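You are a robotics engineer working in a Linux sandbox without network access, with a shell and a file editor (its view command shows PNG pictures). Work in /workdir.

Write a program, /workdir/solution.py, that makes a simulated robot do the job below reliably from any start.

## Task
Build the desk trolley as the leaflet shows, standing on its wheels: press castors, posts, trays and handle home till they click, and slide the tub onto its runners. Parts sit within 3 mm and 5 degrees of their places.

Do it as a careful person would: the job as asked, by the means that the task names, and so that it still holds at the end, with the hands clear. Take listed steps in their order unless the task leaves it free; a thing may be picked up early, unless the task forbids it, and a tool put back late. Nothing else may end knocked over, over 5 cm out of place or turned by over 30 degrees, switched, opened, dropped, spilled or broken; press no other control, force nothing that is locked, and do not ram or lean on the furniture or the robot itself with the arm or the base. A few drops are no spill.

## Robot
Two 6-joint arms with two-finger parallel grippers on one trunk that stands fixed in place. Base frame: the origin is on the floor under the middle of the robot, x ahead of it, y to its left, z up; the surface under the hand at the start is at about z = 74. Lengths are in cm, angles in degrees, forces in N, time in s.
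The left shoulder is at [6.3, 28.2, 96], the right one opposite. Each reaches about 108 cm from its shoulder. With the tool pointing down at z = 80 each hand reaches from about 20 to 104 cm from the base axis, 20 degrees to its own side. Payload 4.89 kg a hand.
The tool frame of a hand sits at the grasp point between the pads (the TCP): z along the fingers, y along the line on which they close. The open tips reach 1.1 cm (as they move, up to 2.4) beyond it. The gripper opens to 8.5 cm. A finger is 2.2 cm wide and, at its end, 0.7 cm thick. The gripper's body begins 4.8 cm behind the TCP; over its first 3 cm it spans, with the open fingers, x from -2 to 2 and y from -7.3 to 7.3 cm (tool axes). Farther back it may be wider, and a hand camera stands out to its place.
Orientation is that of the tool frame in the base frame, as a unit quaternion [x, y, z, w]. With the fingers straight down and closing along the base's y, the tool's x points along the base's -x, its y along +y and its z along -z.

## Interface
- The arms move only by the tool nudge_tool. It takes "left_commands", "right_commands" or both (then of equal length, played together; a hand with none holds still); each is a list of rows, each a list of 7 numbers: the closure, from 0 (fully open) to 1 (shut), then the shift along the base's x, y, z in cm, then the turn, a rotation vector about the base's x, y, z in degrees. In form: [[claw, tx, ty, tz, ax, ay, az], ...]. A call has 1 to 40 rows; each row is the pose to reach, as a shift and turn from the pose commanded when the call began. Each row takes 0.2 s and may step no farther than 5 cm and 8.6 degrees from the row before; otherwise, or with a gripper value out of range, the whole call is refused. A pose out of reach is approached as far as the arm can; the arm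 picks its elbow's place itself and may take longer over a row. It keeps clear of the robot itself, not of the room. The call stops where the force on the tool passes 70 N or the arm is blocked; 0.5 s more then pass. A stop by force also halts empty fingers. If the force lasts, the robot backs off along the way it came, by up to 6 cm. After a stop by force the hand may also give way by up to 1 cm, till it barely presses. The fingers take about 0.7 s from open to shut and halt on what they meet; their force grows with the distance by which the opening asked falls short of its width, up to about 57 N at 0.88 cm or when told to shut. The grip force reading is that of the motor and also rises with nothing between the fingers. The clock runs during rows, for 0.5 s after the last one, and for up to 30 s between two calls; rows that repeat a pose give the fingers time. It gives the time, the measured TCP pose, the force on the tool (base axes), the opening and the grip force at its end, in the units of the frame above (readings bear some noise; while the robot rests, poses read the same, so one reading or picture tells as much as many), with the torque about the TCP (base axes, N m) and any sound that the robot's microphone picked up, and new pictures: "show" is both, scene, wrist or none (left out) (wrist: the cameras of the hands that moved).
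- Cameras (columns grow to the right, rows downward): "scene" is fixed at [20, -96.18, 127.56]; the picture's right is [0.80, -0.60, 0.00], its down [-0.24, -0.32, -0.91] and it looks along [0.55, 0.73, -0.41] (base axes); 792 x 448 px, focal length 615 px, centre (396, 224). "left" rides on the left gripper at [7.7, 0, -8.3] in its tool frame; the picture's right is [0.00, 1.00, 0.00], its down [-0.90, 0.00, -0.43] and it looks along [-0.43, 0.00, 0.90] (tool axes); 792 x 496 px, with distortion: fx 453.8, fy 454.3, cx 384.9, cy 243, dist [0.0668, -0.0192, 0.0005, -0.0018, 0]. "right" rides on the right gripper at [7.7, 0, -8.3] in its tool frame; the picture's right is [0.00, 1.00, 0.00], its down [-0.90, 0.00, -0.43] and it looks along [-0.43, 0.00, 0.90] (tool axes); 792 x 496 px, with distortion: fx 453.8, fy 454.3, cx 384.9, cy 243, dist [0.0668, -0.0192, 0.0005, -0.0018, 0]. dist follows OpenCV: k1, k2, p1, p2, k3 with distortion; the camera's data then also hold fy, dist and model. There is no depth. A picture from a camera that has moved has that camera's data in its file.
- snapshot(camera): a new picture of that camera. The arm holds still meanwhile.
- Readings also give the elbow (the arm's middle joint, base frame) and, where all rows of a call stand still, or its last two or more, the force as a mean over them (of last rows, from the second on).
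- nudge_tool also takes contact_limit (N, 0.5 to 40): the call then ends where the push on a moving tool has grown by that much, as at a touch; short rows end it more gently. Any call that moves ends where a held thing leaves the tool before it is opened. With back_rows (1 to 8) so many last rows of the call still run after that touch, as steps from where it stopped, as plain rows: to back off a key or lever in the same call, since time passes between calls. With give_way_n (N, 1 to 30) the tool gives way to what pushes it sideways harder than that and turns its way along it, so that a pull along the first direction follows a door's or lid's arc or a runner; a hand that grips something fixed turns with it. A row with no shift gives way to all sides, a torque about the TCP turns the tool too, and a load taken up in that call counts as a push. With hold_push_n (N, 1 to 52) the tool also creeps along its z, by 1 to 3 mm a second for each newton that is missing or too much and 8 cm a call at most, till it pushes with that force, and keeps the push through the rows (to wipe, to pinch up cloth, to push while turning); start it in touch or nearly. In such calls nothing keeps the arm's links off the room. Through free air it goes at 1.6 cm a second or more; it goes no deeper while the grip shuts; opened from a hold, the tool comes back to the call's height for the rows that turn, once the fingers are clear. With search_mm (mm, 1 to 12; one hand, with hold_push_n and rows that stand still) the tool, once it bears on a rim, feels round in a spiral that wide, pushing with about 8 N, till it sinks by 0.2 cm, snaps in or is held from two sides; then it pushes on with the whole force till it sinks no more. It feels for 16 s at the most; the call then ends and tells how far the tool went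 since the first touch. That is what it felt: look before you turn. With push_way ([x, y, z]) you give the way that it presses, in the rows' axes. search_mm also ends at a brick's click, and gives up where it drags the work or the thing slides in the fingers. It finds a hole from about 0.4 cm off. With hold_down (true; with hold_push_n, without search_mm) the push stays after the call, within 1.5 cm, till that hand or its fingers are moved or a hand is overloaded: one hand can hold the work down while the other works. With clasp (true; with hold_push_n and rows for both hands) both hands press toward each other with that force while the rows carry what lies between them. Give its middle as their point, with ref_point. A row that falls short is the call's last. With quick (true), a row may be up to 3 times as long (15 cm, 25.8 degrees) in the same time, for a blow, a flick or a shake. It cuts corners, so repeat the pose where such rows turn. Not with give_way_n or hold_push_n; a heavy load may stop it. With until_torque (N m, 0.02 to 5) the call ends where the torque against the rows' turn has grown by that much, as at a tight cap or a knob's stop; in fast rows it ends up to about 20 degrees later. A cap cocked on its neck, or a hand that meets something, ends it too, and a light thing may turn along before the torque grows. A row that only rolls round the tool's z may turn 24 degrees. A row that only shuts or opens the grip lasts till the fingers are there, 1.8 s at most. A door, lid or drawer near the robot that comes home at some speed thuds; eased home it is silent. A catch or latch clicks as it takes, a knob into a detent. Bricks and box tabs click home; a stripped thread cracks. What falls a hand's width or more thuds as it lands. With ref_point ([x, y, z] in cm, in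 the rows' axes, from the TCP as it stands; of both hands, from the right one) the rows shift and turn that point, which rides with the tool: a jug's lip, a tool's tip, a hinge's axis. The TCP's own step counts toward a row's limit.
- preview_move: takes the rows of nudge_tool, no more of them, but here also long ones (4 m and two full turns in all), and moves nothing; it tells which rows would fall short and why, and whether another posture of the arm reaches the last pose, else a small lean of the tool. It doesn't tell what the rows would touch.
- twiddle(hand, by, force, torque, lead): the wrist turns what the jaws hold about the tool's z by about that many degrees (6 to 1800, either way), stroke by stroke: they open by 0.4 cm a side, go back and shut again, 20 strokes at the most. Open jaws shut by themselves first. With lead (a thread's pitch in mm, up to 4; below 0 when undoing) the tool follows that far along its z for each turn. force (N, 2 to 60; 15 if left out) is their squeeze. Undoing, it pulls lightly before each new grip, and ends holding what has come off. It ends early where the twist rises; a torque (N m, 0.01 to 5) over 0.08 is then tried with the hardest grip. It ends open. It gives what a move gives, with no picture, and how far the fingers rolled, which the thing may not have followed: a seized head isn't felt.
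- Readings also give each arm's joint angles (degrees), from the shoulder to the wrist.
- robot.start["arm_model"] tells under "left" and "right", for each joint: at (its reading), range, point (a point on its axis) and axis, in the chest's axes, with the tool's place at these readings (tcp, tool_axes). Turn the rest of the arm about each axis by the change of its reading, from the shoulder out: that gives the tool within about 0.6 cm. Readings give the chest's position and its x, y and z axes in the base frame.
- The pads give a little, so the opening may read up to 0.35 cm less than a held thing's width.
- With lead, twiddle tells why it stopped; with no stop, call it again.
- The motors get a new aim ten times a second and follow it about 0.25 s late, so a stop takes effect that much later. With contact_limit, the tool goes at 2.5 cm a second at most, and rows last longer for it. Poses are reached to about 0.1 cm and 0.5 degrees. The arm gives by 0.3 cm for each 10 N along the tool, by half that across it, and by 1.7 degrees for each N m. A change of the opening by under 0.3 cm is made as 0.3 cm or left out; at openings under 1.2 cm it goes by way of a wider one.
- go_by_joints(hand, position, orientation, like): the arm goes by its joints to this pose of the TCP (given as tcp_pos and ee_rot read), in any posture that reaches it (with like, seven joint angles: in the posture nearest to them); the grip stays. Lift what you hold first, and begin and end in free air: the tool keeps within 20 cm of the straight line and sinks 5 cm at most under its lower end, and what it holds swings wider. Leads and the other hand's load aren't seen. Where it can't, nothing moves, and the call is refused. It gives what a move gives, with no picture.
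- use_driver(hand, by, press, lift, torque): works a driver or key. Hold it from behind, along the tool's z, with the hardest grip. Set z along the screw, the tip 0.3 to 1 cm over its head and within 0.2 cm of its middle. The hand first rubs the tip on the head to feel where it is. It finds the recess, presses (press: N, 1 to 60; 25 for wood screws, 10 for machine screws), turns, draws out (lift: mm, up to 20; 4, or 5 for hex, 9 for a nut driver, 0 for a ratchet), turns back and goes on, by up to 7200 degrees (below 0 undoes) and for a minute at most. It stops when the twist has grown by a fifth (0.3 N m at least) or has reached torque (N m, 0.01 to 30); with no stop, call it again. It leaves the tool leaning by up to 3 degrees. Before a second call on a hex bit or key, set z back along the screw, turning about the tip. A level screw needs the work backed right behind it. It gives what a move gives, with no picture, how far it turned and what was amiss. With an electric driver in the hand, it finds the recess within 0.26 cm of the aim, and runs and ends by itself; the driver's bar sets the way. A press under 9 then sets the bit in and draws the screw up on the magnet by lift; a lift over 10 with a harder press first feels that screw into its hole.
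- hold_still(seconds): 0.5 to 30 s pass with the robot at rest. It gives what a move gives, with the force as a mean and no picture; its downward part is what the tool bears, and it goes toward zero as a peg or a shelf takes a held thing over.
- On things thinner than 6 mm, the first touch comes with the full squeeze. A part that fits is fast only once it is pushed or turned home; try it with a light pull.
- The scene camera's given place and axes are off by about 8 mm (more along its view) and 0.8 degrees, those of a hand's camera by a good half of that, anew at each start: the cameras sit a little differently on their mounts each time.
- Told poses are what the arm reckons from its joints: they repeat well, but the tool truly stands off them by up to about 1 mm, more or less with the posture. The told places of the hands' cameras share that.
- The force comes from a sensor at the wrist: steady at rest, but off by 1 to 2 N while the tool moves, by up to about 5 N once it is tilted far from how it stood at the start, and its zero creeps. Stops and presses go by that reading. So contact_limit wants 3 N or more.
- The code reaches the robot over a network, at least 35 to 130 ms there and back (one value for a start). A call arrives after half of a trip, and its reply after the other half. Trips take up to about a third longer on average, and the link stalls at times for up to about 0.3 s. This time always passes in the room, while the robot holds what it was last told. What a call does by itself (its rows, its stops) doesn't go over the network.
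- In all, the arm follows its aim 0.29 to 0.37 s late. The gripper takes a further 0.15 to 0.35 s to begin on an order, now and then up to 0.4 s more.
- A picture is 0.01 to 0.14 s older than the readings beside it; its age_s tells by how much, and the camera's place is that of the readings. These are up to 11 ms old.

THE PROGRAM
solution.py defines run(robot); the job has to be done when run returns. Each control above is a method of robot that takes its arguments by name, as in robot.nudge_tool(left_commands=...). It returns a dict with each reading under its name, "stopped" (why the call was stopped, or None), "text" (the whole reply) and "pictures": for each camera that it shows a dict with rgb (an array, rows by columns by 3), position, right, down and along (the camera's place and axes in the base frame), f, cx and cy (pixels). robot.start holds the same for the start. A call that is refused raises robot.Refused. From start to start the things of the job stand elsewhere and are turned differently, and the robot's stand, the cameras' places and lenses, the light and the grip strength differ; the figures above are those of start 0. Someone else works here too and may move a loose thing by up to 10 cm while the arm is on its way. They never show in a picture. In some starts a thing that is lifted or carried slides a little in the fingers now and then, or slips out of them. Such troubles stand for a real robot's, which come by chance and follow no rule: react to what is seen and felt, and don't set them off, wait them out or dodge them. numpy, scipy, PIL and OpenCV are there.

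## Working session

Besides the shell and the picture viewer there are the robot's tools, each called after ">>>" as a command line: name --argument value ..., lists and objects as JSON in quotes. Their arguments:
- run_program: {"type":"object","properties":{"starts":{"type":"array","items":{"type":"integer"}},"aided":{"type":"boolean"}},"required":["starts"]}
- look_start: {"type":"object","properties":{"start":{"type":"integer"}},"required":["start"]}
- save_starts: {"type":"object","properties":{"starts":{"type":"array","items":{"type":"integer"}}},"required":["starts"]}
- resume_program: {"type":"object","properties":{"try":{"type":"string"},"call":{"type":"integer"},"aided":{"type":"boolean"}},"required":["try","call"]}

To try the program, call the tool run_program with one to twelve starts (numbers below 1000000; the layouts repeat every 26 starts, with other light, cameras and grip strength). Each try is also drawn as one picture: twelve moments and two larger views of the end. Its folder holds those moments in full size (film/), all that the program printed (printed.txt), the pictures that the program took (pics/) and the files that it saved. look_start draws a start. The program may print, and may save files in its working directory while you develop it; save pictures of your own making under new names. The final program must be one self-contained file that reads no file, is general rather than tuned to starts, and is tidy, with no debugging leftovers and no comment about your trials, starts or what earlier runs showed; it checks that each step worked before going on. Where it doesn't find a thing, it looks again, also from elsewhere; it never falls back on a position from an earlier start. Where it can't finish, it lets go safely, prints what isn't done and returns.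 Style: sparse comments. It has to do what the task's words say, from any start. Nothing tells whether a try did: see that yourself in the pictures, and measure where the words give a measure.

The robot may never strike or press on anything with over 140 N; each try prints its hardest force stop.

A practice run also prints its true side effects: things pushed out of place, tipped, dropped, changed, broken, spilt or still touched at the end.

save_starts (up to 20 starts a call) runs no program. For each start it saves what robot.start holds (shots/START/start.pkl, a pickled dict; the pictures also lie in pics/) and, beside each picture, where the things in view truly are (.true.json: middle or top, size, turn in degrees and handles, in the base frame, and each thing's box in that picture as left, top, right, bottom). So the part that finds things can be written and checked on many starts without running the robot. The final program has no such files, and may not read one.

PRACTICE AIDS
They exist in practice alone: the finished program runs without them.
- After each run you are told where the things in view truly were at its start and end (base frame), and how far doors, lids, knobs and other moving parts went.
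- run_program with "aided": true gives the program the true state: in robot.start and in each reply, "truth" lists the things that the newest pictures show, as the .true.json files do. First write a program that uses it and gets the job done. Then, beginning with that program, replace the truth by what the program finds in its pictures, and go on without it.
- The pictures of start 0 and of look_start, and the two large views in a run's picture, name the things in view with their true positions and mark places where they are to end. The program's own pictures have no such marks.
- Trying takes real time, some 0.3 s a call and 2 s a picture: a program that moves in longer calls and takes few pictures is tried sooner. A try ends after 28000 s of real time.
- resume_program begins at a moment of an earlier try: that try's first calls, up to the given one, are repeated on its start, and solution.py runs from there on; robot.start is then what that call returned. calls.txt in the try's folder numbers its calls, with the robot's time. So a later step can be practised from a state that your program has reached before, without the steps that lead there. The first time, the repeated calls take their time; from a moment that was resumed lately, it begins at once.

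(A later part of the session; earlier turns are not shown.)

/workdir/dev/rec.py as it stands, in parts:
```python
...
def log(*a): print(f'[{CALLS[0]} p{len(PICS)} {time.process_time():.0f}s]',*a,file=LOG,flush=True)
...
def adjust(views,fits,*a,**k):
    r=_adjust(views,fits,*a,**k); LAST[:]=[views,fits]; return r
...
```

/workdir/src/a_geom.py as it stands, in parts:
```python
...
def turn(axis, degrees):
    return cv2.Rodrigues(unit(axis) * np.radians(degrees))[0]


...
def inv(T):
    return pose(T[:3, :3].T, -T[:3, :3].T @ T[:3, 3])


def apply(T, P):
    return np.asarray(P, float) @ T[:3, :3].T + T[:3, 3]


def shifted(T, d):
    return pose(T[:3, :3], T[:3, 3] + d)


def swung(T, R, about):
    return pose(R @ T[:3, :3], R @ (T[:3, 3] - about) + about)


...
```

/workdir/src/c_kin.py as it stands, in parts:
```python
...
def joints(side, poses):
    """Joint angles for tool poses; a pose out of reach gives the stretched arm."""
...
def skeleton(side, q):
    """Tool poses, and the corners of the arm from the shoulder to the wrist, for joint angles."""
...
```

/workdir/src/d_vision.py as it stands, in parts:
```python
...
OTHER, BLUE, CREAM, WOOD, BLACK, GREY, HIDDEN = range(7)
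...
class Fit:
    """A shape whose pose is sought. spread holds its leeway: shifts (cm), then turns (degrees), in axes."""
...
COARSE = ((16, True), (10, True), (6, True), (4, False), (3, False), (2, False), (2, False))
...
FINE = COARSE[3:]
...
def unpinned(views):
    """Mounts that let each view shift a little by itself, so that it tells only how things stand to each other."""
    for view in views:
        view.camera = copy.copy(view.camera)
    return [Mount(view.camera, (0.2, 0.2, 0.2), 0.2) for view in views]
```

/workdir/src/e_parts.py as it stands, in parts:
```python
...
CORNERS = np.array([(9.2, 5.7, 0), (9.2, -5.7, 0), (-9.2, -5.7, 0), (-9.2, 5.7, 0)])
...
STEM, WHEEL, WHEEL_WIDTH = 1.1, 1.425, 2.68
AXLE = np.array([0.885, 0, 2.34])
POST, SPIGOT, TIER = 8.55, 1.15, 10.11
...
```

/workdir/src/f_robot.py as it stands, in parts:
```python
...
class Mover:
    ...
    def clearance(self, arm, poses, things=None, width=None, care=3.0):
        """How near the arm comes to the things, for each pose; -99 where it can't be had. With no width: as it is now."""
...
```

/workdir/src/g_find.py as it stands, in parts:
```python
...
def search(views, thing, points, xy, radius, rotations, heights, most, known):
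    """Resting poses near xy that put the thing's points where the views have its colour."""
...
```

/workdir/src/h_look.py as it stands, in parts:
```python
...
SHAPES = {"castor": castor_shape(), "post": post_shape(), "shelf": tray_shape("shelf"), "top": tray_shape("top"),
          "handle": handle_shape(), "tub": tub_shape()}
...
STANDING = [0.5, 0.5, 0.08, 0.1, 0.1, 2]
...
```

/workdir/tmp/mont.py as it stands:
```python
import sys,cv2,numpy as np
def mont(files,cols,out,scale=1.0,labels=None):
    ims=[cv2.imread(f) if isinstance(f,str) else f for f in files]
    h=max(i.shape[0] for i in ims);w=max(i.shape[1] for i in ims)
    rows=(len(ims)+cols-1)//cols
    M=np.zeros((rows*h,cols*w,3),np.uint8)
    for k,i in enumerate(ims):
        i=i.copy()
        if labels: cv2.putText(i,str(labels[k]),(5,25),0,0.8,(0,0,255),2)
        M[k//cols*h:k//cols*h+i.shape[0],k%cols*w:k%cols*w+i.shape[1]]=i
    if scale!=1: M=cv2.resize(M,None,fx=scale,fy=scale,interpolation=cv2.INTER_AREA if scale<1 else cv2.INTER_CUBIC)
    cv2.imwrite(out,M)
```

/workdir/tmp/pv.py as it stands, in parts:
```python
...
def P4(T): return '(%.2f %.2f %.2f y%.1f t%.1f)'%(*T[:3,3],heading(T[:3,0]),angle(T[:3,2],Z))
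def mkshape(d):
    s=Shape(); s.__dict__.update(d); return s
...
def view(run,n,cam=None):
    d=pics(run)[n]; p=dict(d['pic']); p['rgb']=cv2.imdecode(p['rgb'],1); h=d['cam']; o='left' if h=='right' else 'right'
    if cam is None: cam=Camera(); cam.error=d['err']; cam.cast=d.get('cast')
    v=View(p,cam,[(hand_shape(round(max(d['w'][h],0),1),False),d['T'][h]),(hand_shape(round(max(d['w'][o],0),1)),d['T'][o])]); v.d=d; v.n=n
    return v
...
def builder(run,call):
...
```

```bash
cd /workdir && cut -c1-230 runs/047_start4/log.txt | head -130
```

```text
[55 p26 29s]    take_stock -> base(76.44 -1.50 76.54 y90.0 t179.9) shelf(84.26 31.85 74.02 y37.8 t0.0) top(86.87 -33.65 75.07 y-92.3 t0.0) tub(69.39 -39.14 73.98 y92.7 t0.0) handle(66.49 14.74 75.92 y-89.7 t0.4) castor(91.85 -7.24
[55 p26 29s] == step 1 wall 128
[55 p26 29s] mount_castor [-9.2  5.7  0. ]
[63 p29 31s]    inspect -> castor(58.63 4.63 74.94 y-105.7 t50.9) pics [27, 26, 28] scores [0.73]
[70 p30 31s]    approach -> left castor(58.63 4.61 74.91 y-106.1 t51.0) G(w2.7 o4.2 c-0.00) tool (58.00 2.30 76.96 y73.5 t177.1) pics [29] scores [0.79]
[72 p30 31s]    close -> 2.67
[80 p32 32s]    measure -> castor(82.17 -10.70 81.16 y-45.3 t0.0) base(76.42 -1.48 76.59 y90.0 t180.0) hold [ 1.72 -0.02  3.02] swing -24.6 pics [30, 31] scores [0.61, 0.76]
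[88 p32 32s]    insert -> [0.06 0.07 0.16] [ 1.  -0.5  0.9] tool (82.40 -10.81 81.52 y134.6 t155.2)
[92 p32 32s]    heard: snap
[92 p32 32s]    relax (82.45 -10.86 81.38 y134.6 t154.5) [-1.8  1.2 20.4] True
[95 p32 32s] == step 2 wall 203
[95 p32 32s] mount_castor [9.2 5.7 0. ]
[102 p35 34s]    inspect -> castor(76.11 -18.32 74.96 y53.5 t52.1) pics [33, 32, 34] scores [0.81]
[109 p36 34s]    approach -> right castor(76.09 -18.34 74.88 y54.0 t52.0) G(w2.7 o4.2 c-0.00) tool (77.55 -16.36 76.97 y-125.9 t175.6) pics [35] scores [0.78]
[111 p36 34s]    close -> 2.67
[119 p38 34s]    measure -> castor(82.10 7.76 81.28 y45.2 t0.6) base(76.42 -1.41 76.59 y90.3 t180.0) hold [1.81 0.07 3.02] swing -24.9 pics [36, 37] scores [0.63, 0.76]
[127 p38 34s]    insert -> [0.05 0.09 0.13] [-0.6 -0.6 -0.5] tool (82.42 8.14 81.54 y-134.6 t155.2)
[136 p38 34s]    heard: snap
[136 p38 34s]    relax (82.57 8.19 81.09 y-134.6 t153.4) [-5.2 -2.5 42.1] True
[139 p38 34s] == step 3 wall 269
[139 p38 34s] mount_castor [-9.2 -5.7  0. ]
[146 p41 36s]    inspect -> castor(57.90 -4.59 74.96 y153.4 t52.9) pics [40, 38, 39] scores [0.39]
[153 p42 37s]    approach -> left castor(58.04 -4.60 74.90 y152.3 t52.7) G(w2.7 o4.2 c-0.00) tool (55.78 -3.47 76.91 y151.5 t175.3) pics [41] scores [0.71]
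[155 p42 37s]    close -> 2.67
[163 p44 37s]    measure -> castor(70.70 -10.63 81.31 y-135.3 t0.3) base(76.76 -1.12 76.58 y90.2 t180.0) hold [ 0.13 -0.02  3.72] swing -11.2 pics [42, 43] scores [0.52, 0.6]
[172 p44 37s]    insert -> [0.   0.02 0.2 ] [ 0.3 -0.1  0.7] tool (70.08 -11.37 81.51 y-134.3 t154.9)
[175 p44 37s]    heard: snap
[175 p44 37s]    relax (70.03 -11.47 81.37 y-134.1 t154.6) [-4.6  2.6 16.2] True
[178 p44 37s] == step 4 wall 335
[178 p44 37s] mount_castor [ 9.2 -5.7  0. ]
[186 p47 39s]    inspect -> castor(91.80 -7.22 74.94 y38.8 t51.7) pics [45, 46, 44] scores [0.77]
[193 p48 39s]    approach -> right castor(91.86 -7.31 74.87 y39.6 t51.7) G(w2.7 o4.2 c-0.00) tool (93.29 -6.15 76.84 y39.7 t159.8) pics [47] scores [0.77]
[195 p48 39s]    close -> 2.73
[204 p50 40s]    measure -> castor(70.94 8.06 81.07 y119.1 t0.4) base(77.25 -1.23 76.56 y90.4 t180.0) hold [-0.41 -0.    3.87] swing -13.0 pics [48, 49] scores [0.55, 0.58]
[211 p52 40s]    measure -> castor(71.46 7.98 80.11 y119.9 t0.2) base(77.26 -1.27 76.51 y90.5 t179.9) hold [-0.36  0.02  3.75] swing -9.0 pics [50, 51] scores [0.57, 0.61]
[218 p52 40s]    STOP row 3 (right hand): touch; the  [71.27, 8.28, 82.91] [1.1, 0.9, 0.6]
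[224 p54 41s]    measure -> castor(71.45 7.86 81.11 y120.3 t0.2) base(77.20 -1.25 76.51 y90.4 t179.9) hold [-0.32 -0.01  3.75] swing -9.3 pics [52, 53] scores [0.57, 0.53]
[231 p54 41s]    STOP row 3 (right hand): touch; the  [71.29, 8.29, 82.91] [0.7, 0.4, -0.2]
[237 p56 42s]    measure -> castor(71.46 7.88 81.10 y120.5 t0.0) base(77.20 -1.27 76.48 y90.4 t179.9) hold [-0.34 -0.01  3.76] swing -9.9 pics [54, 55] scores [0.59, 0.56]
[244 p56 42s]    STOP row 3 (right hand): touch; the  [71.21, 8.31, 82.94] [1.2, 0.3, -0.1]
[250 p58 42s]    measure -> castor(71.50 7.90 81.06 y120.5 t0.0) base(77.22 -1.28 76.50 y90.4 t179.9) hold [-0.36 -0.01  3.76] swing -9.4 pics [56, 57] scores [0.58, 0.55]
[257 p58 42s]    STOP row 3 (right hand): touch; the  [71.33, 8.29, 82.95] [1.8, 0.6, 0.4]
[258 p58 42s] !! insert the castor doesn't go into its place pics [56, 57] scores [0.58, 0.55]
[258 p58 42s] recover
[267 p61 44s] put_aside right
[267 p61 44s] set_down right (64.41 7.40 74.98 y-140.4 t51.7)
[270 p61 44s]    STOP row 8 (right hand): touch; the  [61.71, 5.16, 78.37] [0.6, 1.1, 2.6]
[270 p61 44s]    relax (61.71 5.16 78.37 y-136.8 t118.1) [-1.2  0.5  3.4] False
[301 p73 51s]    take_stock -> base(76.57 -1.20 76.58 y90.4 t180.0) shelf(84.25 31.86 74.02 y37.8 t0.0) top(86.86 -33.63 75.07 y-92.3 t0.0) tub(69.39 -39.17 73.97 y92.7 t0.0) handle(66.49 14.75 75.91 y-89.8 t0.4) castor(60.00 6.65
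[301 p73 51s] mount_castor [ 9.2 -5.7  0. ]
[307 p76 52s]    inspect -> castor(60.04 6.60 74.89 y-90.1 t64.6) pics [74, 75, 73] scores [0.75]
[315 p77 53s]    approach -> left castor(59.94 6.72 74.77 y-89.9 t65.1) G(w3.1 o4.6 c1.00) tool (57.19 5.92 76.87 y2.6 t149.5) pics [76] scores [0.8]
[317 p77 53s]    close -> 3.35
[326 p79 54s]    measure -> castor(70.75 7.92 81.20 y150.0 t0.1) base(76.64 -1.21 76.56 y90.4 t180.0) hold [ 1.39 -0.94  3.15]  pics [77, 78] scores [0.82, 0.74]
[329 p79 54s]    dip [-0.01 -0.09  0.61] [ 0.4 -0.1  0. ]
[330 p79 54s]    insert -> [ 0.03 -0.09  0.13] [ 0.  -0.4  0.9] tool (69.79 7.74 81.41 y-118.8 t145.3)
[334 p79 54s]    heard: snap
[334 p79 54s]    relax (69.76 7.68 81.28 y-118.0 t144.7) [-4.2  3.4 26.5] True
[337 p79 54s] == step 5 wall 589
[337 p79 54s] turn_over
[337 p79 54s] carry_base  
[337 p79 54s] drag_to_edge
[337 p79 54s] drag 
[347 p80 55s]    approach -> left base(76.58 -1.26 76.56 y90.6 t180.0) G(w6.0 o6.0 c0.00) tool (76.56 -1.27 79.06 y90.8 t179.8) pics [79] scores [0.92]
[354 p81 55s]    locate_trolley -> base(58.18 -2.18 76.64 y90.0 t180.0) pics [80] scores [0.95]
[354 p81 55s] carry_base  
[358 p81 56s]    travel left (57.42 -2.57 95.64 y-145.6 t174.8) -> (48.06 -2.68 75.34 y-84.0 t90.0) [3.  1.7] other (45.99 -46.05 103.88 y-170.2 t170.0)
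[358 p81 56s] !! approach there is no free way for the arm pics [80] scores [0.95]
[358 p81 56s] recover
[385 p93 60s]    take_stock -> base(58.16 -2.23 76.63 y89.9 t180.0) shelf(84.25 31.86 74.00 y37.8 t0.0) top(86.88 -33.65 75.06 y-92.3 t0.0) tub(69.37 -39.17 73.96 y92.7 t0.0) handle(66.48 14.75 75.91 y-89.7 t0.4) 3 8
[385 p93 60s] turn_over
[385 p93 60s] carry_base  
[388 p93 61s]    travel left (79.88 1.62 107.93 y166.2 t176.4) -> (48.03 -2.71 75.33 y-84.1 t90.0) [3.  1.7] other (46.01 -45.96 104.03 y-169.7 t169.9)
[388 p93 61s] !! approach there is no free way for the arm pics [87, 88, 81, 82] scores [0.79]
[388 p93 61s] recover
[415 p105 66s]    take_stock -> base(58.17 -2.24 76.65 y90.0 t180.0) shelf(84.27 31.84 74.01 y37.8 t0.0) top(86.87 -33.64 75.06 y-92.3 t0.0) tub(69.37 -39.17 73.97 y92.7 t0.0) handle(66.50 14.72 75.91 y-89.7 t0.4) 3 8
[415 p105 66s] turn_over
[415 p105 66s] carry_base  
[418 p105 67s]    travel left (79.06 -0.88 106.47 y165.5 t176.2) -> (48.05 -2.74 75.35 y-84.0 t90.0) [3.  1.7] other (46.05 -46.00 104.03 y-169.8 t170.0)
[418 p105 67s] !! approach there is no free way for the arm pics [93, 99, 100, 94] scores [0.91]
[418 p105 67s] recover
[445 p117 72s]    take_stock -> base(58.18 -2.24 76.67 y89.9 t180.0) shelf(84.26 31.85 74.00 y37.8 t0.1) top(86.88 -33.66 75.05 y-92.3 t0.1) tub(69.39 -39.18 73.97 y92.7 t0.0) handle(66.50 14.74 75.90 y-89.8 t0.4) 3 8
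[445 p117 72s] turn_over
[445 p117 72s] carry_base  
[449 p117 72s]    travel left (81.78 2.14 105.06 y167.1 t176.2) -> (48.06 -2.73 75.38 y-84.1 t90.0) [3.  1.7] other (46.04 -46.01 103.99 y-169.7 t170.0)
[449 p117 72s] !! approach there is no free way for the arm pics [111, 105, 112, 106] scores [0.88]
[449 p117 72s] recover
[476 p129 77s]    take_stock -> base(58.16 -2.24 76.62 y89.9 t180.0) shelf(84.25 31.86 73.99 y37.8 t0.1) top(86.89 -33.64 75.07 y-92.3 t0.1) tub(69.38 -39.18 73.98 y92.8 t0.0) handle(66.48 14.75 75.90 y-89.8 t0.4) 3 8
[476 p129 77s] turn_over
[476 p129 77s] carry_base  
[479 p129 77s]    travel left (81.43 0.74 103.69 y166.7 t176.2) -> (48.04 -2.73 75.33 y-84.1 t90.0) [3.  1.7] other (45.98 -45.98 104.02 y-169.9 t170.1)
[479 p129 77s] !! approach there is no free way for the arm pics [123, 117, 124, 118] scores [0.87]
[479 p129 77s] recover
[506 p141 84s]    take_stock -> base(58.17 -2.23 76.59 y89.9 t180.0) shelf(84.25 31.85 74.00 y37.8 t0.1) top(86.88 -33.64 75.06 y-92.3 t0.1) tub(69.38 -39.17 73.97 y92.7 t0.0) handle(66.48 14.75 75.90 y-89.7 t0.4) 3 8
[506 p141 84s] turn_over
[506 p141 84s] carry_base  
[510 p141 85s]    travel left (79.75 0.57 105.86 y166.2 t176.6) -> (48.05 -2.72 75.29 y-84.1 t90.0) [3.  1.7] other (45.99 -45.96 103.97 y-169.6 t169.9)
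[510 p141 85s] !! approach there is no free way for the arm pics [135, 136, 129, 130] scores [0.81]
[511 p141 85s] end
```

```bash
cd /workdir && cat tmp/pv.py; cat tmp/r1.py; ls tmp; ls runs/047_start4
```

```text
#!/usr/bin/env python3
"""pv.py RUN n n n [-k zoom] [-c cols] [-raw] [-z size]: logged pictures with their fits -> tmp/a.png"""
import sys; sys.path.insert(0,'/workdir/tmp')
from dv import *
load_src('abcdefghij',globals())
def P4(T): return '(%.2f %.2f %.2f y%.1f t%.1f)'%(*T[:3,3],heading(T[:3,0]),angle(T[:3,2],Z))
def mkshape(d):
    s=Shape(); s.__dict__.update(d); return s
_c={}
def pics(run):
    if run not in _c: _c[run]=pickle.load(open((glob.glob(f'/workdir/runs/{run}/pics.pkl')+glob.glob(f'/workdir/runs/{run}*/pics.pkl'))[0],'rb'))
    return _c[run]
def view(run,n,cam=None):
    d=pics(run)[n]; p=dict(d['pic']); p['rgb']=cv2.imdecode(p['rgb'],1); h=d['cam']; o='left' if h=='right' else 'right'
    if cam is None: cam=Camera(); cam.error=d['err']; cam.cast=d.get('cast')
    v=View(p,cam,[(hand_shape(round(max(d['w'][h],0),1),False),d['T'][h]),(hand_shape(round(max(d['w'][o],0),1)),d['T'][o])]); v.d=d; v.n=n
    return v
def states(run): return pickle.load(open((glob.glob(f'/workdir/runs/{run}/states.pkl')+glob.glob(f'/workdir/runs/{run}*/states.pkl'))[0],'rb'))
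def builder(run,call):
    class R: pass
    d=pickle.load(open(f'/workdir/tmp/states/{run}.pkl','rb')) if call is None else states(run)[call]
    s=Builder.__new__(Builder); s.left,s.right=s.arms=[Arm(h) for h in HANDS]; s.random=np.random.default_rng(1); s.snapped=False
    s.wanted=dict(d['wanted']); s.things=[]
    for t in d['things']:
        th=Thing(t['name'],mkshape(t['shape'])); th.__dict__.update({k:v for k,v in t.items() if k!='shape'}); s.things.append(th)
    s.table,s.leaflet,s.trolley=s.things[:3]; s.holders=s.parts('holder'); s.wheel_seats=[]; s.tub_off=0; s.unloaded=np.zeros(3); s.__dict__.update(d.get('more',{})); s.tub=(s.parts('hanging tub') or [None])[0]
    for a,(e,c,claw,T,w) in zip(s.arms,d['arms']): a.camera.error,a.camera.cast,a.claw,a.T,a.aim,a.width=e,c,claw,T,T,w
    return s
if __name__=='__main__':
    a=sys.argv[1:]; opt=lambda k,d: float(a.pop(a.index(k)+1)) if k in a else d
    k,c,z,sc=opt('-k',1),opt('-c',2),opt('-z',0),opt('-s',1); ims=[]; ns=[int(x) for x in a[1:] if x.isdigit()]
    for n in ns:
        v=view(a[0],n); fits=[] if '-raw' in a else [(mkshape(s),T) for s,T,_ in v.d['fits'][-2:]]
        mid=lambda f: apply(f[1],np.mean(f[0].bounds(),0))
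        if '-lab' in a: v.image=PAL[v.label][...,::-1].astype(np.float32)/1.15
        ims.append(overlay(v,fits,k,0.15,mid((mkshape(v.d['fits'][-2:][0][0]),v.d['fits'][-2:][0][1])) if z else None,z,flip=True))
    mont(ims,int(c),'/workdir/tmp/a.png',sc,labels=ns)
from pv import *
for run,key in (('047_start4','t358'),('047_start5','t259'),('047_start25','t327')):
    S=states(run); d,goal=S[key]; S[0]=d
    import pv; pv.states=lambda r: S
    b=builder(run,0); arm=b.left; things=b.around(arm); start=arm.aim
    print(run,joints(1,[start,goal]).round(0).tolist(),arm.width)
    for n,stops in enumerate(b.routes(arm,start,goal)):
        if n>12: break
        stops = [c for a, c in zip([start] + stops, stops) if max(apart(a, c)) > 0.01 or c is goal]
        path = np.concatenate([course(arm.side, a, c, 2.0) for a, c in zip([start] + stops, stops)])
        q=joints(1,[start,*path]); room=b.clearance(arm,path,things)
        print(n,'jump %.0f'%np.abs(np.diff(q,axis=0)).max(),'lee %.0f'%leeway(q).min(),np.argmin(np.minimum(q-JOINT_LOW,JOINT_HIGH-q).min(0)),'room %.1f'%room[room>-90].min(),(room<-90).sum())
    import importlib; pv.states=states
a.png
b.png
c.png
cal0.pkl
cal0.py
cal1.py
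chroma.py
d1.py
d2.py
d3.py
d4.py
d5.py
d6.py
d7.py
dry.py
dv.py
fail_0.png
fail_1.png
fail_11.png
fail_13.png
fail_14.png
fail_2.png
fail_20.png
fail_21.png
fail_23.png
fail_24.png
fail_25.png
fail_3.png
fail_6.png
fail_8.png
fail_9.png
k1.py
left.png
m0.png
m1.py
m10.py
m18.png
m2.py
m3.py
m4.py
m5.py
m7.pkl
m7.py
m8.py
m9.png
m9.py
mont.py
plan.py
pv.py
r1.py
right.png
s1.py
s2.py
s3.py
s4.py
sol_044_start12.png
sol_044_start6.png
states
sum.py
sv.py
t1.py
t2.py
t3.py
t4.py
t5.py
t6.py
t7.py
t8.py
t9.py
truth.py
v0.py
v1.py
v2.py
calls.txt
film
film.png
log.txt
pics
pics.pkl
printed.txt
solution.py
states.pkl
```

```bash
cd /workdir/tmp && cat > r2.py <<'E'
from pv import *
import pv
st=states
for run,keys in (('047_start4',('t358','t388','t418','t449','t479','t510')),('047_start5',('t259',)),('047_start25',('t327',))):
  for key in keys:
    S=dict(st(run)); d,goal=S[key]; S[0]=d
    pv.states=lambda r: S
    b=builder(run,0); arm=b.left
    q=joints(1,[arm.T,goal]); c=skeleton(1,q)[1]
    print(run,key,P4(arm.T),q.round(0).tolist(),'wrist',c[0,-1].round(1),'elbow',c[0,2].round(0),'end',c[0,3].round(0),b.clearance(arm,[arm.T]))
E
python3 r2.py; sed -n 350,362p ../runs/047_start4/calls.txt | cut -c1-200; grep -n TEXT ../runs/047*/log.txt | cut -c1-400
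```

```text
047_start4 t358 (45.05 3.30 85.95 y-100.8 t110.2) [[48.0, 48.0, 127.0, 236.0, 134.0, 83.0], [54.0, 79.0, 91.0, 260.0, 150.0, 90.0]] wrist [22.3  3.4 94.3] elbow [ 27.  18. 125.] end [29. 16. 86.] [-99.]
047_start4 t388 (24.16 16.67 106.28 y-96.8 t103.0) [[72.0, -2.0, 154.0, 202.0, 159.0, 93.0], [54.0, 79.0, 91.0, 260.0, 150.0, 90.0]] wrist [  0.6  15.8 111.7] elbow [  5.  44. 138.] end [ 11.  26. 104.] [-99.]
047_start4 t418 (44.63 1.16 85.55 y-109.3 t110.3) [[51.0, 48.0, 124.0, 230.0, 139.0, 67.0], [54.0, 79.0, 90.0, 260.0, 150.0, 90.0]] wrist [21.9  0.5 93.9] elbow [ 26.  17. 124.] end [29. 13. 85.] [-99.]
047_start4 t449 (38.08 1.50 93.42 y-87.5 t95.6) [[61.0, 48.0, 122.0, 247.0, 154.0, 89.0], [54.0, 79.0, 91.0, 260.0, 150.0, 90.0]] wrist [14.  -0.1 95.8] elbow [ 21.  15. 125.] end [25.  8. 86.] [-99.]
047_start4 t479 (39.85 -4.14 94.15 y-87.2 t94.2) [[63.0, 50.0, 111.0, 241.0, 156.0, 84.0], [54.0, 79.0, 90.0, 260.0, 150.0, 90.0]] wrist [15.8 -5.8 95.9] elbow [ 21.  13. 123.] end [27.  2. 86.] [-99.]
047_start4 t510 (39.85 -0.36 90.62 y-94.2 t101.8) [[59.0, 47.0, 122.0, 236.0, 149.0, 83.0], [54.0, 79.0, 90.0, 260.0, 150.0, 90.0]] wrist [16.2 -1.1 95.6] elbow [ 22.  15. 125.] end [26.  9. 86.] [-99.]
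047_start5 t259 (44.86 -7.00 90.51 y-92.0 t100.3) [[58.0, 52.0, 109.0, 233.0, 145.0, 98.0], [50.0, 80.0, 85.0, 255.0, 140.0, 90.0]] wrist [21.1 -6.7 94.9] elbow [ 24.  14. 122.] end [31.  3. 85.] [-99.]
047_start25 t327 (46.42 -2.65 82.40 y-91.1 t113.4) [[53.0, 51.0, 116.0, 218.0, 141.0, 107.0], [53.0, 86.0, 62.0, 238.0, 142.0, 90.0]] wrist [24.3 -4.7 92. ] elbow [ 26.  15. 123.] end [31.  8. 84.] [3.]
350 575.0 s nudge_tool
351 579.9 s nudge_tool
352 581.4 s nudge_tool
353 586.2 s nudge_tool
354 586.3 s snapshot
355 588.3 s nudge_tool
356 590.5 s nudge_tool
357 593.4 s nudge_tool
358 594.2 s nudge_tool
359 599.7 s nudge_tool
360 602.8 s nudge_tool
361 602.8 s snapshot
362 605.0 s nudge_tool
```

```bash
cd /workdir/tmp && python3 pv.py 047_start4 48 49 50 51 54 55 -k 3 -z 80 -c 3 2>&1 | tail -3; sed -n 1,60p dv.py
```

```text
import sys,pickle,glob,json,os
sys.path.insert(0,'/workdir/tmp')
from mont import mont
def load_src(names,g):
    for n in names:
        f=glob.glob(f'/workdir/src/{n}_*.py')[0]
        exec(compile(open(f).read(),f,'exec'),g)
import numpy as np, cv2
np.set_printoptions(precision=3,suppress=True,linewidth=160)
def overlay(v,items,k=1,step=0.15,around=None,size=120,flip=False,color=(0,0,255)):
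    im=cv2.resize(np.clip(v.image[...,::-1]*1.15,0,255).astype(np.uint8),None,fx=k,fy=k,interpolation=cv2.INTER_CUBIC)
    for sh,T in items:
        Ti=np.linalg.inv(T)
        P,_,_=sh.edges(Ti[:3,:3]@v.eye+Ti[:3,3],step)
        for u in v.project(P@T[:3,:3].T+T[:3,3]):
            x,y=int(round((u[0]+.5)*k-.5)),int(round((u[1]+.5)*k-.5))
            if 0<=x<im.shape[1] and 0<=y<im.shape[0]: im[y:y+1+(k>2),x:x+1+(k>2)]=color
    if around is not None:
        c=v.project(np.array([around],float))[0]*k
        im=cv2.getRectSubPix(im,(int(size*k),int(size*k)),(round(c[0])-.5,round(c[1])-.5))
    return im[::-1,::-1].copy() if flip else im
PAL=np.array([(0,128,0),(255,120,0),(150,255,255),(0,80,200),(0,0,0),(200,200,200)],np.uint8)
def fit_dims(G,make,p0,views,Ts,its=6,reach=2,fixed=(),others=()):
    """fit shape parameters by finite differences of edge positions"""
    p=dict(p0); keys=[k for k in p if k not in fixed]
    for it in range(its):
        JJ=[];rr=[];ww=[]
        sh=make(**p)
        alt=[make(**{**p,k:p[k]+0.01}) for k in keys]
        from scipy.spatial import cKDTree
        for v in views:
          for T in Ts:
            P,n,t,w,s=G['match_edges'](v,sh,T,reach,None,others)
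            if len(P)==0: continue
            uv=v.project(G['apply'](T,P)); miss=t-(uv*n).sum(1)
            eye=G['apply'](G['inv'](T),v.eye); J=[]
            for a in alt:
                P2,al,_=a.edges(eye,0.03)
                d,i=cKDTree(P2).query(P)
                Q=P2[i]+al[i]*((P-P2[i])*al[i]).sum(1)[:,None]
                j=((v.project(G['apply'](T,Q))-uv)*n).sum(1)/0.01
                J.append(np.where(d<0.04,j,0))
            JJ.append(np.array(J).T); rr.append(miss); ww.append(w*s/(1+(miss/(reach/2.5))**2)**2)
        J,r,w=np.vstack(JJ),np.concatenate(rr),np.concatenate(ww)
        x=np.linalg.solve(J.T@(J*w[:,None])+np.eye(len(keys))*300,J.T@(w*r))
        for k,d in zip(keys,x): p[k]+=d
    return p
```

View /workdir/tmp/a.png

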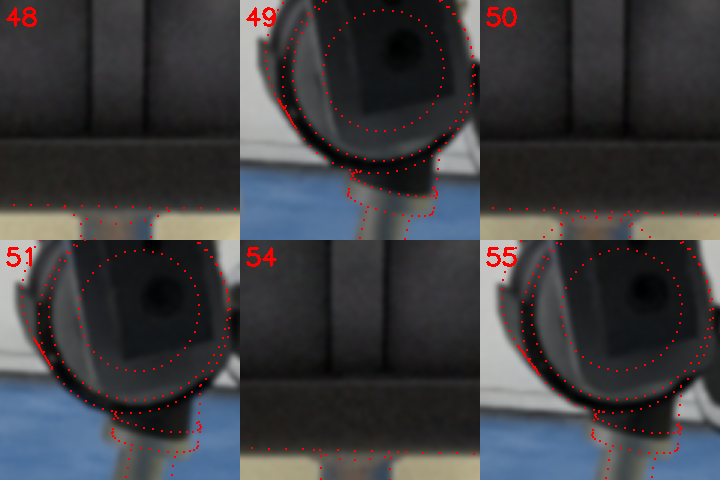

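```bash
cd /workdir/tmp && python3 pv.py 047_start4 48 49 50 51 54 55 -k 2 -z 220 -c 3 2>&1 | tail -3
```

```text
(no output)
```

View /workdir/tmp/a.png

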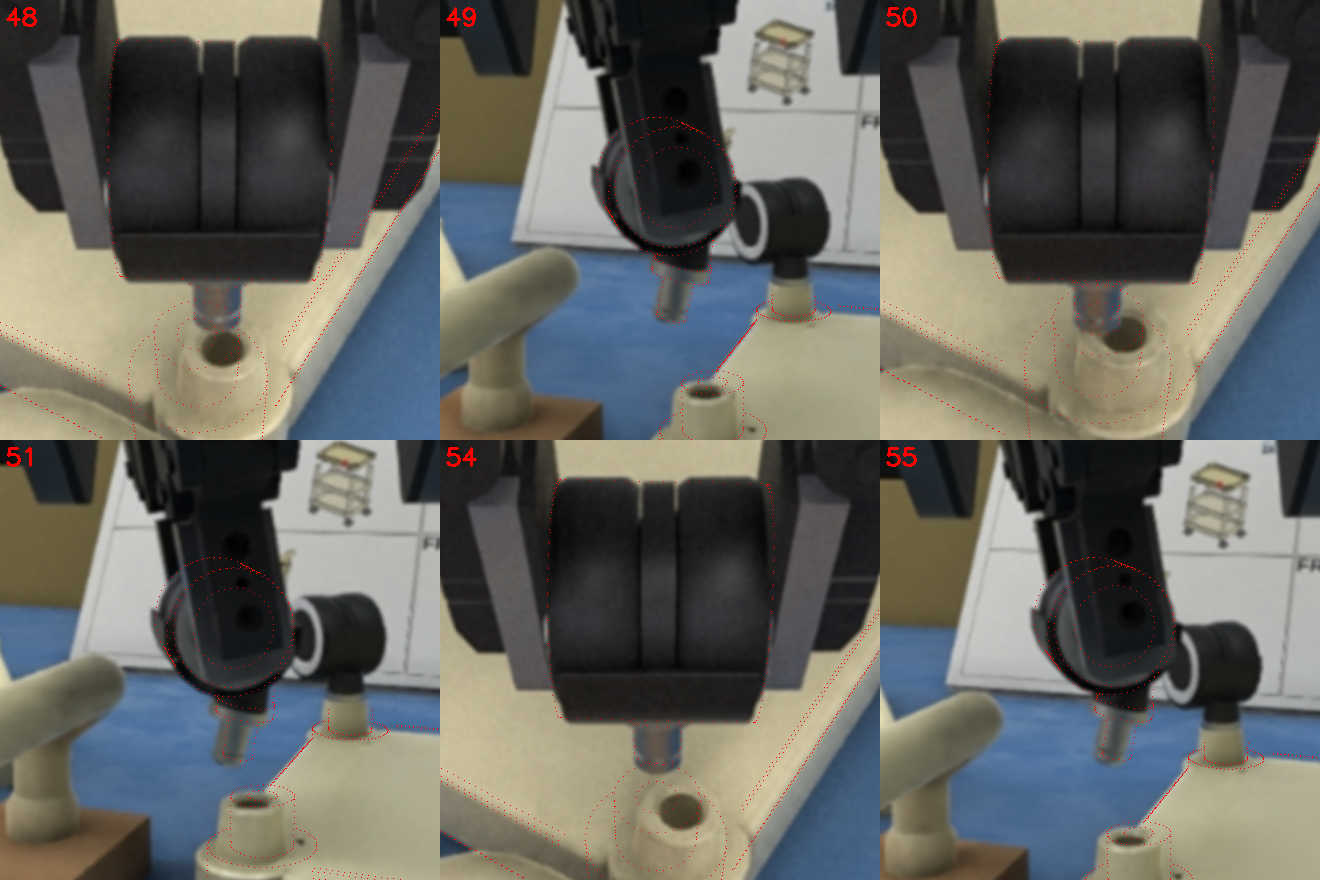

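```bash
cd /workdir/tmp && cat > f1.py <<'E'
from pv import *
run='047_start4'
def others_of(d,skip):
    out=[]
    for n,T in d['things']:
        if n in SHAPES and all(np.linalg.norm(T[:3,3]-S[:3,3])>2.5 or n!='castor' for S in skip): out.append((SHAPES[n],T))
    return out
for ns in ((42,43),(48,49),(54,55)):
  for start in ((76.42,-1.41),(76.57,-1.2),(76.76,-1.12),(77.2,-1.25)):
    vs=[view(run,n) for n in ns]; (s1,T1,_),(s2,T2,_)=vs[0].d['fits'][-2:]
    tool=vs[0].d['T'][vs[0].d['cam']]
    T=T2.copy(); T[:3,3]=(*start,76.6)
    fits=[Fit(mkshape(s1),T1,[0.3,0.06,0.3,2.5,8,1.5],(BLACK,GREY),axes=tool[:3,:3],pivot=AXLE),Fit(mkshape(s2),T,STANDING)]
    m=unpinned(vs[1:]); out=[]
    for st in COARSE:
        adjust(vs,fits,(st,),m,others_of(vs[0].d,[T1])); out.append('%.2f,%.2f'%tuple(fits[1].T[:2,3]))
    print(ns,start,out,[round(f.score,2) for f in fits],P4(fits[0].T))
E
python3 f1.py; python3 pv.py 047_start4 48 49 -lab -c 2
```

```text
(42, 43) (76.42, -1.41) ['76.84,-0.98', '76.86,-0.98', '76.87,-0.98', '76.75,-1.10', '76.75,-1.12', '76.76,-1.12', '76.76,-1.12'] [np.float64(0.62), np.float64(0.61)] (70.28 -11.04 81.26 y-135.3 t9.0)
(42, 43) (76.57, -1.2) ['76.86,-0.98', '76.87,-0.97', '76.87,-0.98', '76.76,-1.08', '76.76,-1.12', '76.76,-1.12', '76.76,-1.12'] [np.float64(0.62), np.float64(0.61)] (70.28 -11.04 81.26 y-135.3 t9.0)
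(42, 43) (76.76, -1.12) ['76.87,-0.96', '76.88,-0.96', '76.88,-0.97', '76.76,-1.08', '76.76,-1.11', '76.76,-1.12', '76.76,-1.12'] [np.float64(0.63), np.float64(0.61)] (70.29 -11.03 81.25 y-135.2 t9.0)
(42, 43) (77.2, -1.25) ['76.93,-0.96', '76.90,-0.96', '76.90,-0.96', '76.77,-1.07', '76.76,-1.11', '76.76,-1.12', '76.76,-1.12'] [np.float64(0.62), np.float64(0.61)] (70.28 -11.04 81.26 y-135.3 t9.0)
(48, 49) (76.42, -1.41) ['76.90,-1.36', '77.11,-1.35', '77.17,-1.35', '77.24,-1.24', '77.25,-1.24', '77.26,-1.24', '77.26,-1.24'] [np.float64(0.55), np.float64(0.59)] (70.68 8.51 80.96 y118.8 t11.4)
(48, 49) (76.57, -1.2) ['76.99,-1.36', '77.16,-1.34', '77.17,-1.34', '77.24,-1.24', '77.25,-1.24', '77.26,-1.24', '77.26,-1.24'] [np.float64(0.55), np.float64(0.59)] (70.68 8.51 80.97 y118.7 t11.4)
(48, 49) (76.76, -1.12) ['77.12,-1.36', '77.17,-1.34', '77.17,-1.34', '77.24,-1.24', '77.25,-1.24', '77.26,-1.24', '77.26,-1.24'] [np.float64(0.55), np.float64(0.59)] (70.68 8.52 80.96 y118.8 t11.5)
(48, 49) (77.2, -1.25) ['77.16,-1.35', '77.17,-1.34', '77.17,-1.34', '77.25,-1.25', '77.25,-1.24', '77.26,-1.24', '77.26,-1.25'] [np.float64(0.55), np.float64(0.58)] (70.68 8.51 80.96 y118.7 t11.4)
(54, 55) (76.42, -1.41) ['76.90,-1.36', '77.10,-1.35', '77.11,-1.35', '77.18,-1.28', '77.19,-1.26', '77.20,-1.27', '77.20,-1.27'] [np.float64(0.59), np.float64(0.56)] (71.25 8.24 80.99 y120.5 t9.9)
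(54, 55) (76.57, -1.2) ['77.01,-1.37', '77.11,-1.35', '77.11,-1.35', '77.18,-1.27', '77.19,-1.26', '77.20,-1.27', '77.20,-1.27'] [np.float64(0.59), np.float64(0.56)] (71.25 8.24 80.99 y120.5 t9.9)
(54, 55) (76.76, -1.12) ['77.09,-1.36', '77.11,-1.35', '77.11,-1.35', '77.18,-1.27', '77.19,-1.26', '77.20,-1.26', '77.20,-1.26'] [np.float64(0.59), np.float64(0.57)] (71.24 8.24 80.99 y120.5 t10.0)
(54, 55) (77.2, -1.25) ['77.11,-1.36', '77.11,-1.35', '77.12,-1.35', '77.18,-1.27', '77.19,-1.26', '77.20,-1.27', '77.20,-1.27'] [np.float64(0.59), np.float64(0.57)] (71.25 8.24 80.98 y120.5 t10.0)
```

```bash
cd /workdir/tmp && cp a.png b.png && python3 pv.py 047_start4 48 49 -c 2 && python3 -c "
import cv2,numpy as np
cv2.imwrite('a.png',np.vstack([cv2.imread('a.png'),cv2.imread('b.png')]))"
```

```text
(no output)
```

View /workdir/tmp/a.png

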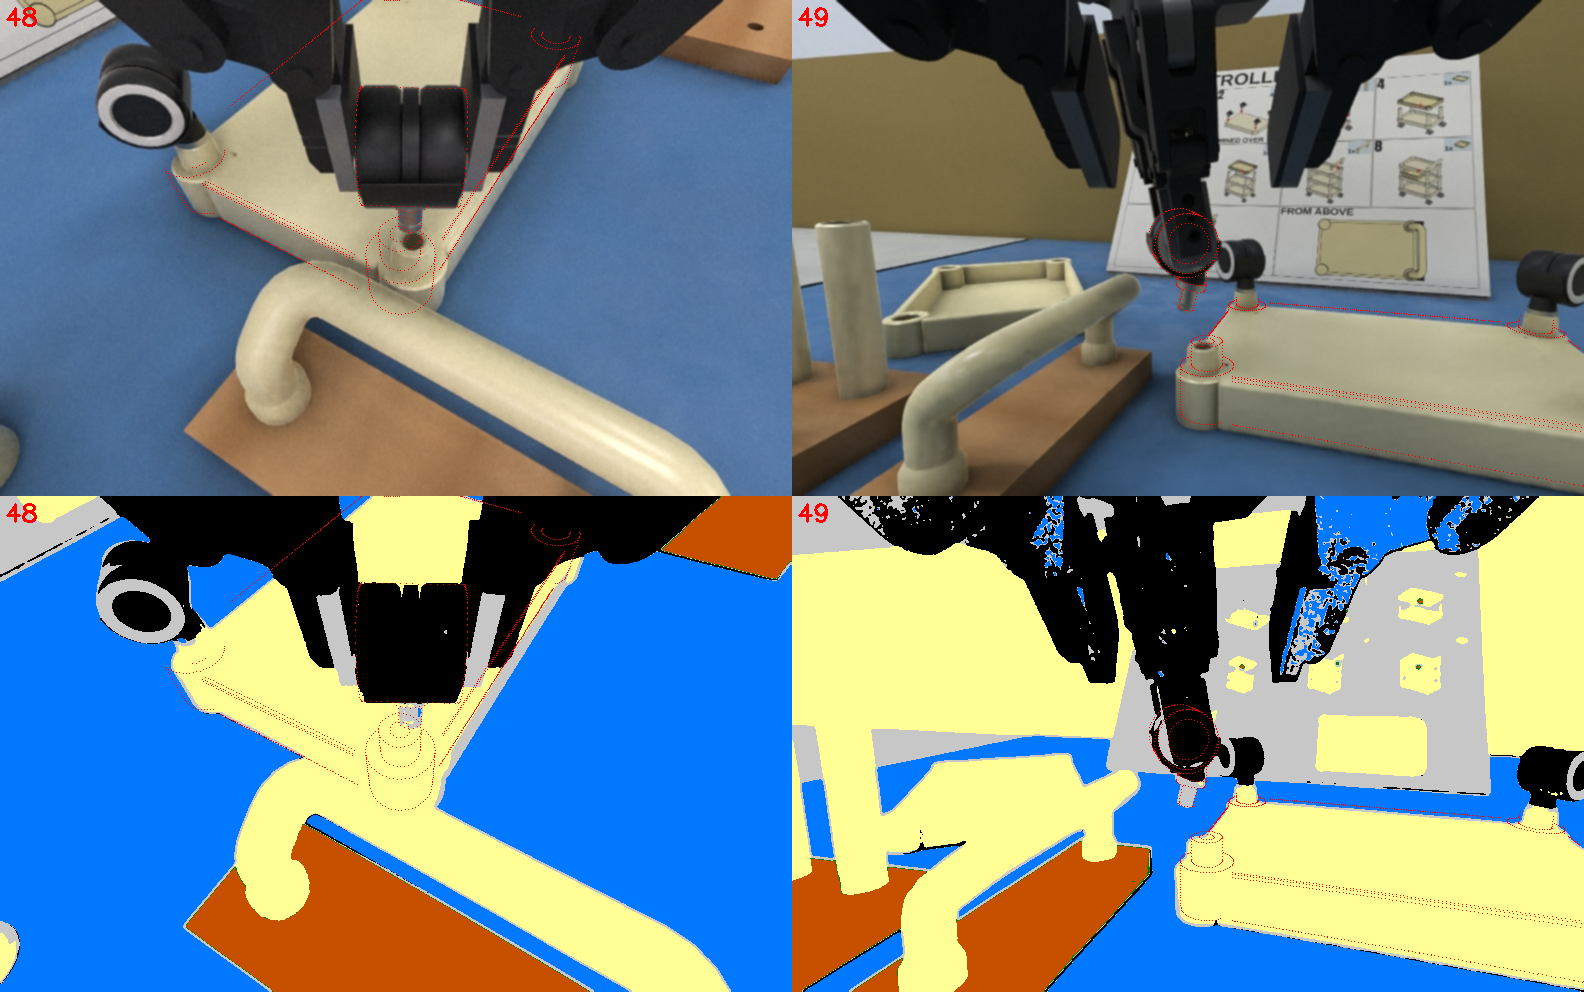

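```bash
cd /workdir/tmp && cat > f2.py <<'E'
"""benchmark of measure fits"""
from pv import *
import re,time,pv
G=pv.__dict__
def cases(runs):
    for run in runs:
        for l in open(glob.glob(f'/workdir/runs/{run}/log.txt')[0]):
            m=re.search(r'measure -> (\w+).* pics \[(.*?)\] scores \[(.*?)\]',l)
            if m and ',' in m[3]: yield run,m[1],[int(k) for k in m[2].split(',')]
def setup(run,name,ns):
    vs=[view(run,n) for n in ns]; (s1,T1,_),(s2,T2,_)=vs[0].d['fits'][-2:]; d=vs[0].d
    tool=d['T'][d['cam']]
    cand=[(np.linalg.norm(T[:3,3]-T1[:3,3]),k) for k,(n,T) in enumerate(d['things']) if n==name]
    oth=[(SHAPES[n],T) for k,(n,T) in enumerate(d['things']) if n in SHAPES and k!=min(cand)[1]]
    sw=name=='castor' and abs(d['w'][d['cam']]-2.7)<0.15
    pivot=AXLE if sw else apply(inv(T1)@tool,1.2*Z)
    def mk(r=None):
        A,B=T1,T2
        if r:
            A=shifted(swung(A,cv2.Rodrigues(tool[:3,:3]@np.radians(r.normal(0,1,3)*(1,5 if sw else 1.5,0.5)))[0],apply(A,pivot)),tool[:3,:3]@(r.normal(0,1,3)*(.1,.02,.1)))
            B=shifted(swung(B,turn(Z,r.normal(0,.8)),B[:3,3]),r.normal(0,1,3)*(.25,.25,.03))
        return [Fit(mkshape(s1),A,[0.3,0.06,0.3,2.5,8 if sw else 4,1.5],(BLACK,GREY) if name=='castor' else (CREAM,),axes=tool[:3,:3],pivot=pivot),Fit(mkshape(s2),B,STANDING)]
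    P={'castor':[-STEM*Z],'post':[-SPIGOT*Z],'handle':[5.7*Y,-5.7*Y],'tub':[(6,6,3.5),(-6,-6,3.5)]}.get(name,CORNERS)
    rel=lambda f: apply(inv(f[1].T)@f[0].T,P)
    return vs,mk,oth,rel
def old(vs,fits,oth):
    cams=[v.camera for v in vs]
    adjust(vs,fits,COARSE,unpinned(vs[1:]),oth)
    for v,c in zip(vs,cams): v.camera=c
    return fits
if __name__=='__main__':
    runs=[os.path.basename(r) for r in glob.glob('/workdir/runs/'+sys.argv[1]+'*')]
    for run,name,ns in cases(sorted(runs)):
        vs,mk,oth,rel=setup(run,name,ns); r=np.random.default_rng(0)
        res=[old(vs,mk(r),oth) for _ in range(3)]
        cams=[v.camera for v in vs]
        more=[]
        for _ in range(5):
            f=mk(r); adjust(vs,f,((6,False),)+FINE,unpinned(vs[1:]),oth); more.append(f)
            for v,c in zip(vs,cams): v.camera=c
        tot=lambda f: f[0].score+f[1].score
        best=max(res+more,key=tot)
        e=lambda f: np.linalg.norm((rel(f)-rel(best))[:,:2],axis=1).max()
        if max(map(e,res))>0.06: print(run,name,ns,'best %.2f %.2f'%(best[0].score,best[1].score),'old',['%.2f/%.2f'%(e(f),tot(f)) for f in res],'fine',['%.2f/%.2f'%(e(f),tot(f)) for f in more])
E
time OMP_NUM_THREADS=1 python3 f2.py 047
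```

```text
047_start21 castor [29, 30] best 0.69 0.75 old ['0.00/1.44', '0.07/1.38', '0.08/1.43'] fine ['0.01/1.36', '1.11/0.76', '0.11/0.99', '0.51/1.03', '0.05/1.16']
047_start21 castor [35, 36] best 0.77 0.66 old ['0.06/1.43', '0.06/1.42', '0.56/1.25'] fine ['0.00/1.44', '0.19/0.88', '0.42/1.22', '0.63/1.19', '0.11/1.27']
047_start21 castor [47, 48] best 0.57 0.66 old ['0.29/1.22', '0.27/1.22', '0.00/1.23'] fine ['0.27/1.23', '0.43/0.93', '0.47/1.09', '0.74/1.22', '0.11/1.01']
047_start21 castor [49, 50] best 0.66 0.66 old ['0.00/1.31', '0.02/1.28', '0.34/1.22'] fine ['0.03/1.30', '0.40/0.91', '0.20/1.17', '0.52/1.25', '0.20/1.05']
047_start21 castor [51, 52] best 0.64 0.66 old ['0.00/1.31', '0.01/1.30', '0.15/1.27'] fine ['0.01/1.30', '0.50/0.92', '0.18/1.19', '0.57/1.27', '0.04/1.24']
047_start21 castor [53, 54] best 0.63 0.64 old ['0.43/1.22', '0.44/1.20', '0.99/1.22'] fine ['0.23/1.26', '1.11/0.90', '0.00/1.27', '0.03/1.22', '0.46/1.19']
047_start21 castor [55, 56] best 0.64 0.67 old ['0.09/1.20', '0.00/1.31', '0.77/1.23'] fine ['0.05/1.28', '0.78/0.92', '0.12/1.29', '0.21/1.28', '0.04/1.15']
047_start21 castor [57, 58] best 0.66 0.67 old ['0.00/1.33', '0.02/1.31', '0.44/1.23'] fine ['0.10/1.29', '0.36/0.93', '0.38/1.28', '0.33/1.30', '0.02/1.28']
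047_start21 post [109, 110] best 0.76 0.73 old ['0.00/1.49', '0.00/1.49', '0.10/1.46'] fine ['0.01/1.49', '0.69/1.00', '0.23/1.22', '0.13/1.29', '0.14/1.26']
047_start21 post [112, 113] best 0.75 0.71 old ['0.06/1.36', '0.02/1.36', '0.10/1.39'] fine ['0.09/1.39', '0.67/0.95', '0.18/1.24', '0.00/1.46', '0.02/1.36']
047_start21 post [122, 123] best 0.71 0.65 old ['0.10/1.27', '0.08/1.28', '0.23/1.30'] fine ['0.00/1.36', '0.98/0.86', '0.17/1.07', '0.57/1.04', '0.11/1.29']
047_start21 post [128, 129] best 0.75 0.72 old ['0.00/1.47', '0.00/1.47', '0.11/1.45'] fine ['0.00/1.48', '0.76/1.05', '0.17/1.21', '0.16/1.27', '0.08/1.40']
047_start21 top [134, 135, 136] best 0.67 0.70 old ['0.01/1.37', '0.11/1.33', '0.00/1.37'] fine ['0.21/1.12', '1.04/0.78', '0.04/1.31', '0.72/0.94', '0.27/1.08']
047_start21 tub [158, 159, 160] best 0.62 0.69 old ['0.00/1.31', '0.21/1.30', '0.20/1.30'] fine ['0.43/1.29', '0.75/0.91', '0.06/1.22', '0.35/1.08', '0.49/1.23']
047_start25 castor [71, 72] best 0.73 0.75 old ['0.09/1.42', '0.07/1.40', '0.03/1.39'] fine ['0.00/1.47', '1.16/0.85', '0.20/1.26', '0.05/1.46', '0.37/1.14']
047_start25 post [108, 109] best 0.69 0.69 old ['0.06/1.34', '0.06/1.34', '0.06/1.34'] fine ['0.00/1.38', '0.71/1.00', '0.01/1.19', '0.15/1.22', '0.07/1.33']
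047_start25 shelf [114, 115, 116] best 0.63 0.73 old ['0.00/1.37', '0.17/1.25', '0.16/1.19'] fine ['0.13/1.29', '0.51/0.78', '0.10/1.20', '0.44/1.01', '0.16/1.25']
047_start4 castor [36, 37] best 0.65 0.76 old ['0.04/1.39', '0.06/1.39', '0.07/1.38'] fine ['0.00/1.42', '1.04/0.85', '0.14/1.26', '0.07/1.38', '0.33/1.11']
047_start4 castor [42, 43] best 0.72 0.70 old ['0.11/1.29', '0.15/1.20', '0.14/1.22'] fine ['0.00/1.41', '1.00/0.77', '0.26/1.22', '0.44/1.00', '0.05/1.27']
047_start4 castor [50, 51] best 0.70 0.57 old ['0.17/1.22', '0.17/1.21', '0.17/1.20'] fine ['0.00/1.26', '0.26/0.87', '0.27/1.02', '0.45/0.89', '0.19/0.78']
047_start4 castor [52, 53] best 0.71 0.50 old ['0.16/1.12', '0.15/1.12', '0.21/1.08'] fine ['0.00/1.21', '0.36/0.75', '0.21/1.01', '0.50/0.87', '0.19/0.85']
047_start4 castor [54, 55] best 0.73 0.52 old ['0.14/1.18', '0.13/1.15', '0.14/1.15'] fine ['0.00/1.25', '0.25/0.76', '0.22/1.06', '0.43/0.89', '0.16/0.87']
047_start5 post [76, 77] best 0.65 0.76 old ['0.32/1.21', '0.02/1.38', '0.05/1.39'] fine ['0.00/1.41', '0.70/0.97', '0.33/1.17', '0.54/1.15', '0.05/1.32']
047_start5 post [79, 80] best 0.64 0.74 old ['0.07/1.34', '0.07/1.34', '0.08/1.35'] fine ['0.00/1.38', '0.33/0.82', '0.08/1.16', '0.34/1.14', '0.17/1.09']
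047_start5 tub [128, 129, 130] best 0.58 0.74 old ['0.11/1.22', '0.00/1.33', '0.06/1.24'] fine ['0.03/1.30', '0.83/1.05', '0.03/1.27', '0.36/1.17', '0.13/1.20']
047_start5 tub [134, 135, 136] best 0.64 0.71 old ['0.13/1.24', '0.11/1.24', '0.18/1.26'] fine ['0.00/1.34', '0.67/0.99', '0.26/1.25', '0.59/1.04', '0.27/1.18']
047_start5 tub [140, 141, 142] best 0.67 0.72 old ['0.09/1.30', '0.05/1.29', '0.16/1.28'] fine ['0.00/1.39', '0.67/0.95', '0.06/1.27', '0.70/1.01', '0.32/1.17']
047_start8 castor [67, 68] best 0.73 0.63 old ['0.06/1.35', '0.07/1.34', '0.09/1.35'] fine ['0.00/1.36', '0.40/1.02', '0.00/1.36', '0.37/1.26', '0.07/1.31']
047_start8 post [95, 96] best 0.77 0.64 old ['0.13/1.33', '0.13/1.35', '0.00/1.41'] fine ['0.13/1.33', '0.77/0.98', '0.43/0.98', '0.64/1.05', '0.10/1.28']
047_start8 top [107, 108, 109] best 0.69 0.69 old ['0.06/1.36', '0.06/1.37', '0.07/1.37'] fine ['0.15/1.35', '0.68/0.68', '0.10/1.32', '0.30/0.99', '0.00/1.38']
047_start8 handle [117, 118, 119] best 0.63 0.61 old ['0.06/1.21', '0.00/1.24', '0.01/1.24'] fine ['0.09/1.20', '0.83/0.81', '0.48/0.96', '0.53/0.97', '0.08/0.97']
047_start8 tub [128, 129, 130] best 0.62 0.69 old ['0.00/1.31', '0.05/1.30', '0.10/1.30'] fine ['0.19/1.27', '0.61/1.14', '0.10/1.23', '0.30/1.17', '0.18/1.28']
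047_start8 tub [134, 135, 136] best 0.57 0.69 old ['0.08/1.24', '0.08/1.24', '0.08/1.24'] fine ['0.12/1.22', '0.56/0.98', '0.00/1.26', '0.44/1.18', '0.07/1.20']
047_start9 castor [30, 31] best 0.66 0.78 old ['0.03/1.44', '0.20/1.06', '0.17/1.03'] fine ['0.00/1.44', '0.94/0.87', '0.17/1.04', '0.52/1.01', '0.02/1.44']
047_start9 castor [36, 37] best 0.73 0.73 old ['0.10/1.39', '0.10/1.42', '0.07/1.39'] fine ['0.08/1.37', '0.42/0.79', '0.43/1.11', '0.47/1.11', '0.00/1.46']
real	3m44.454s
user	3m30.461s
sys	0m1.798s
```

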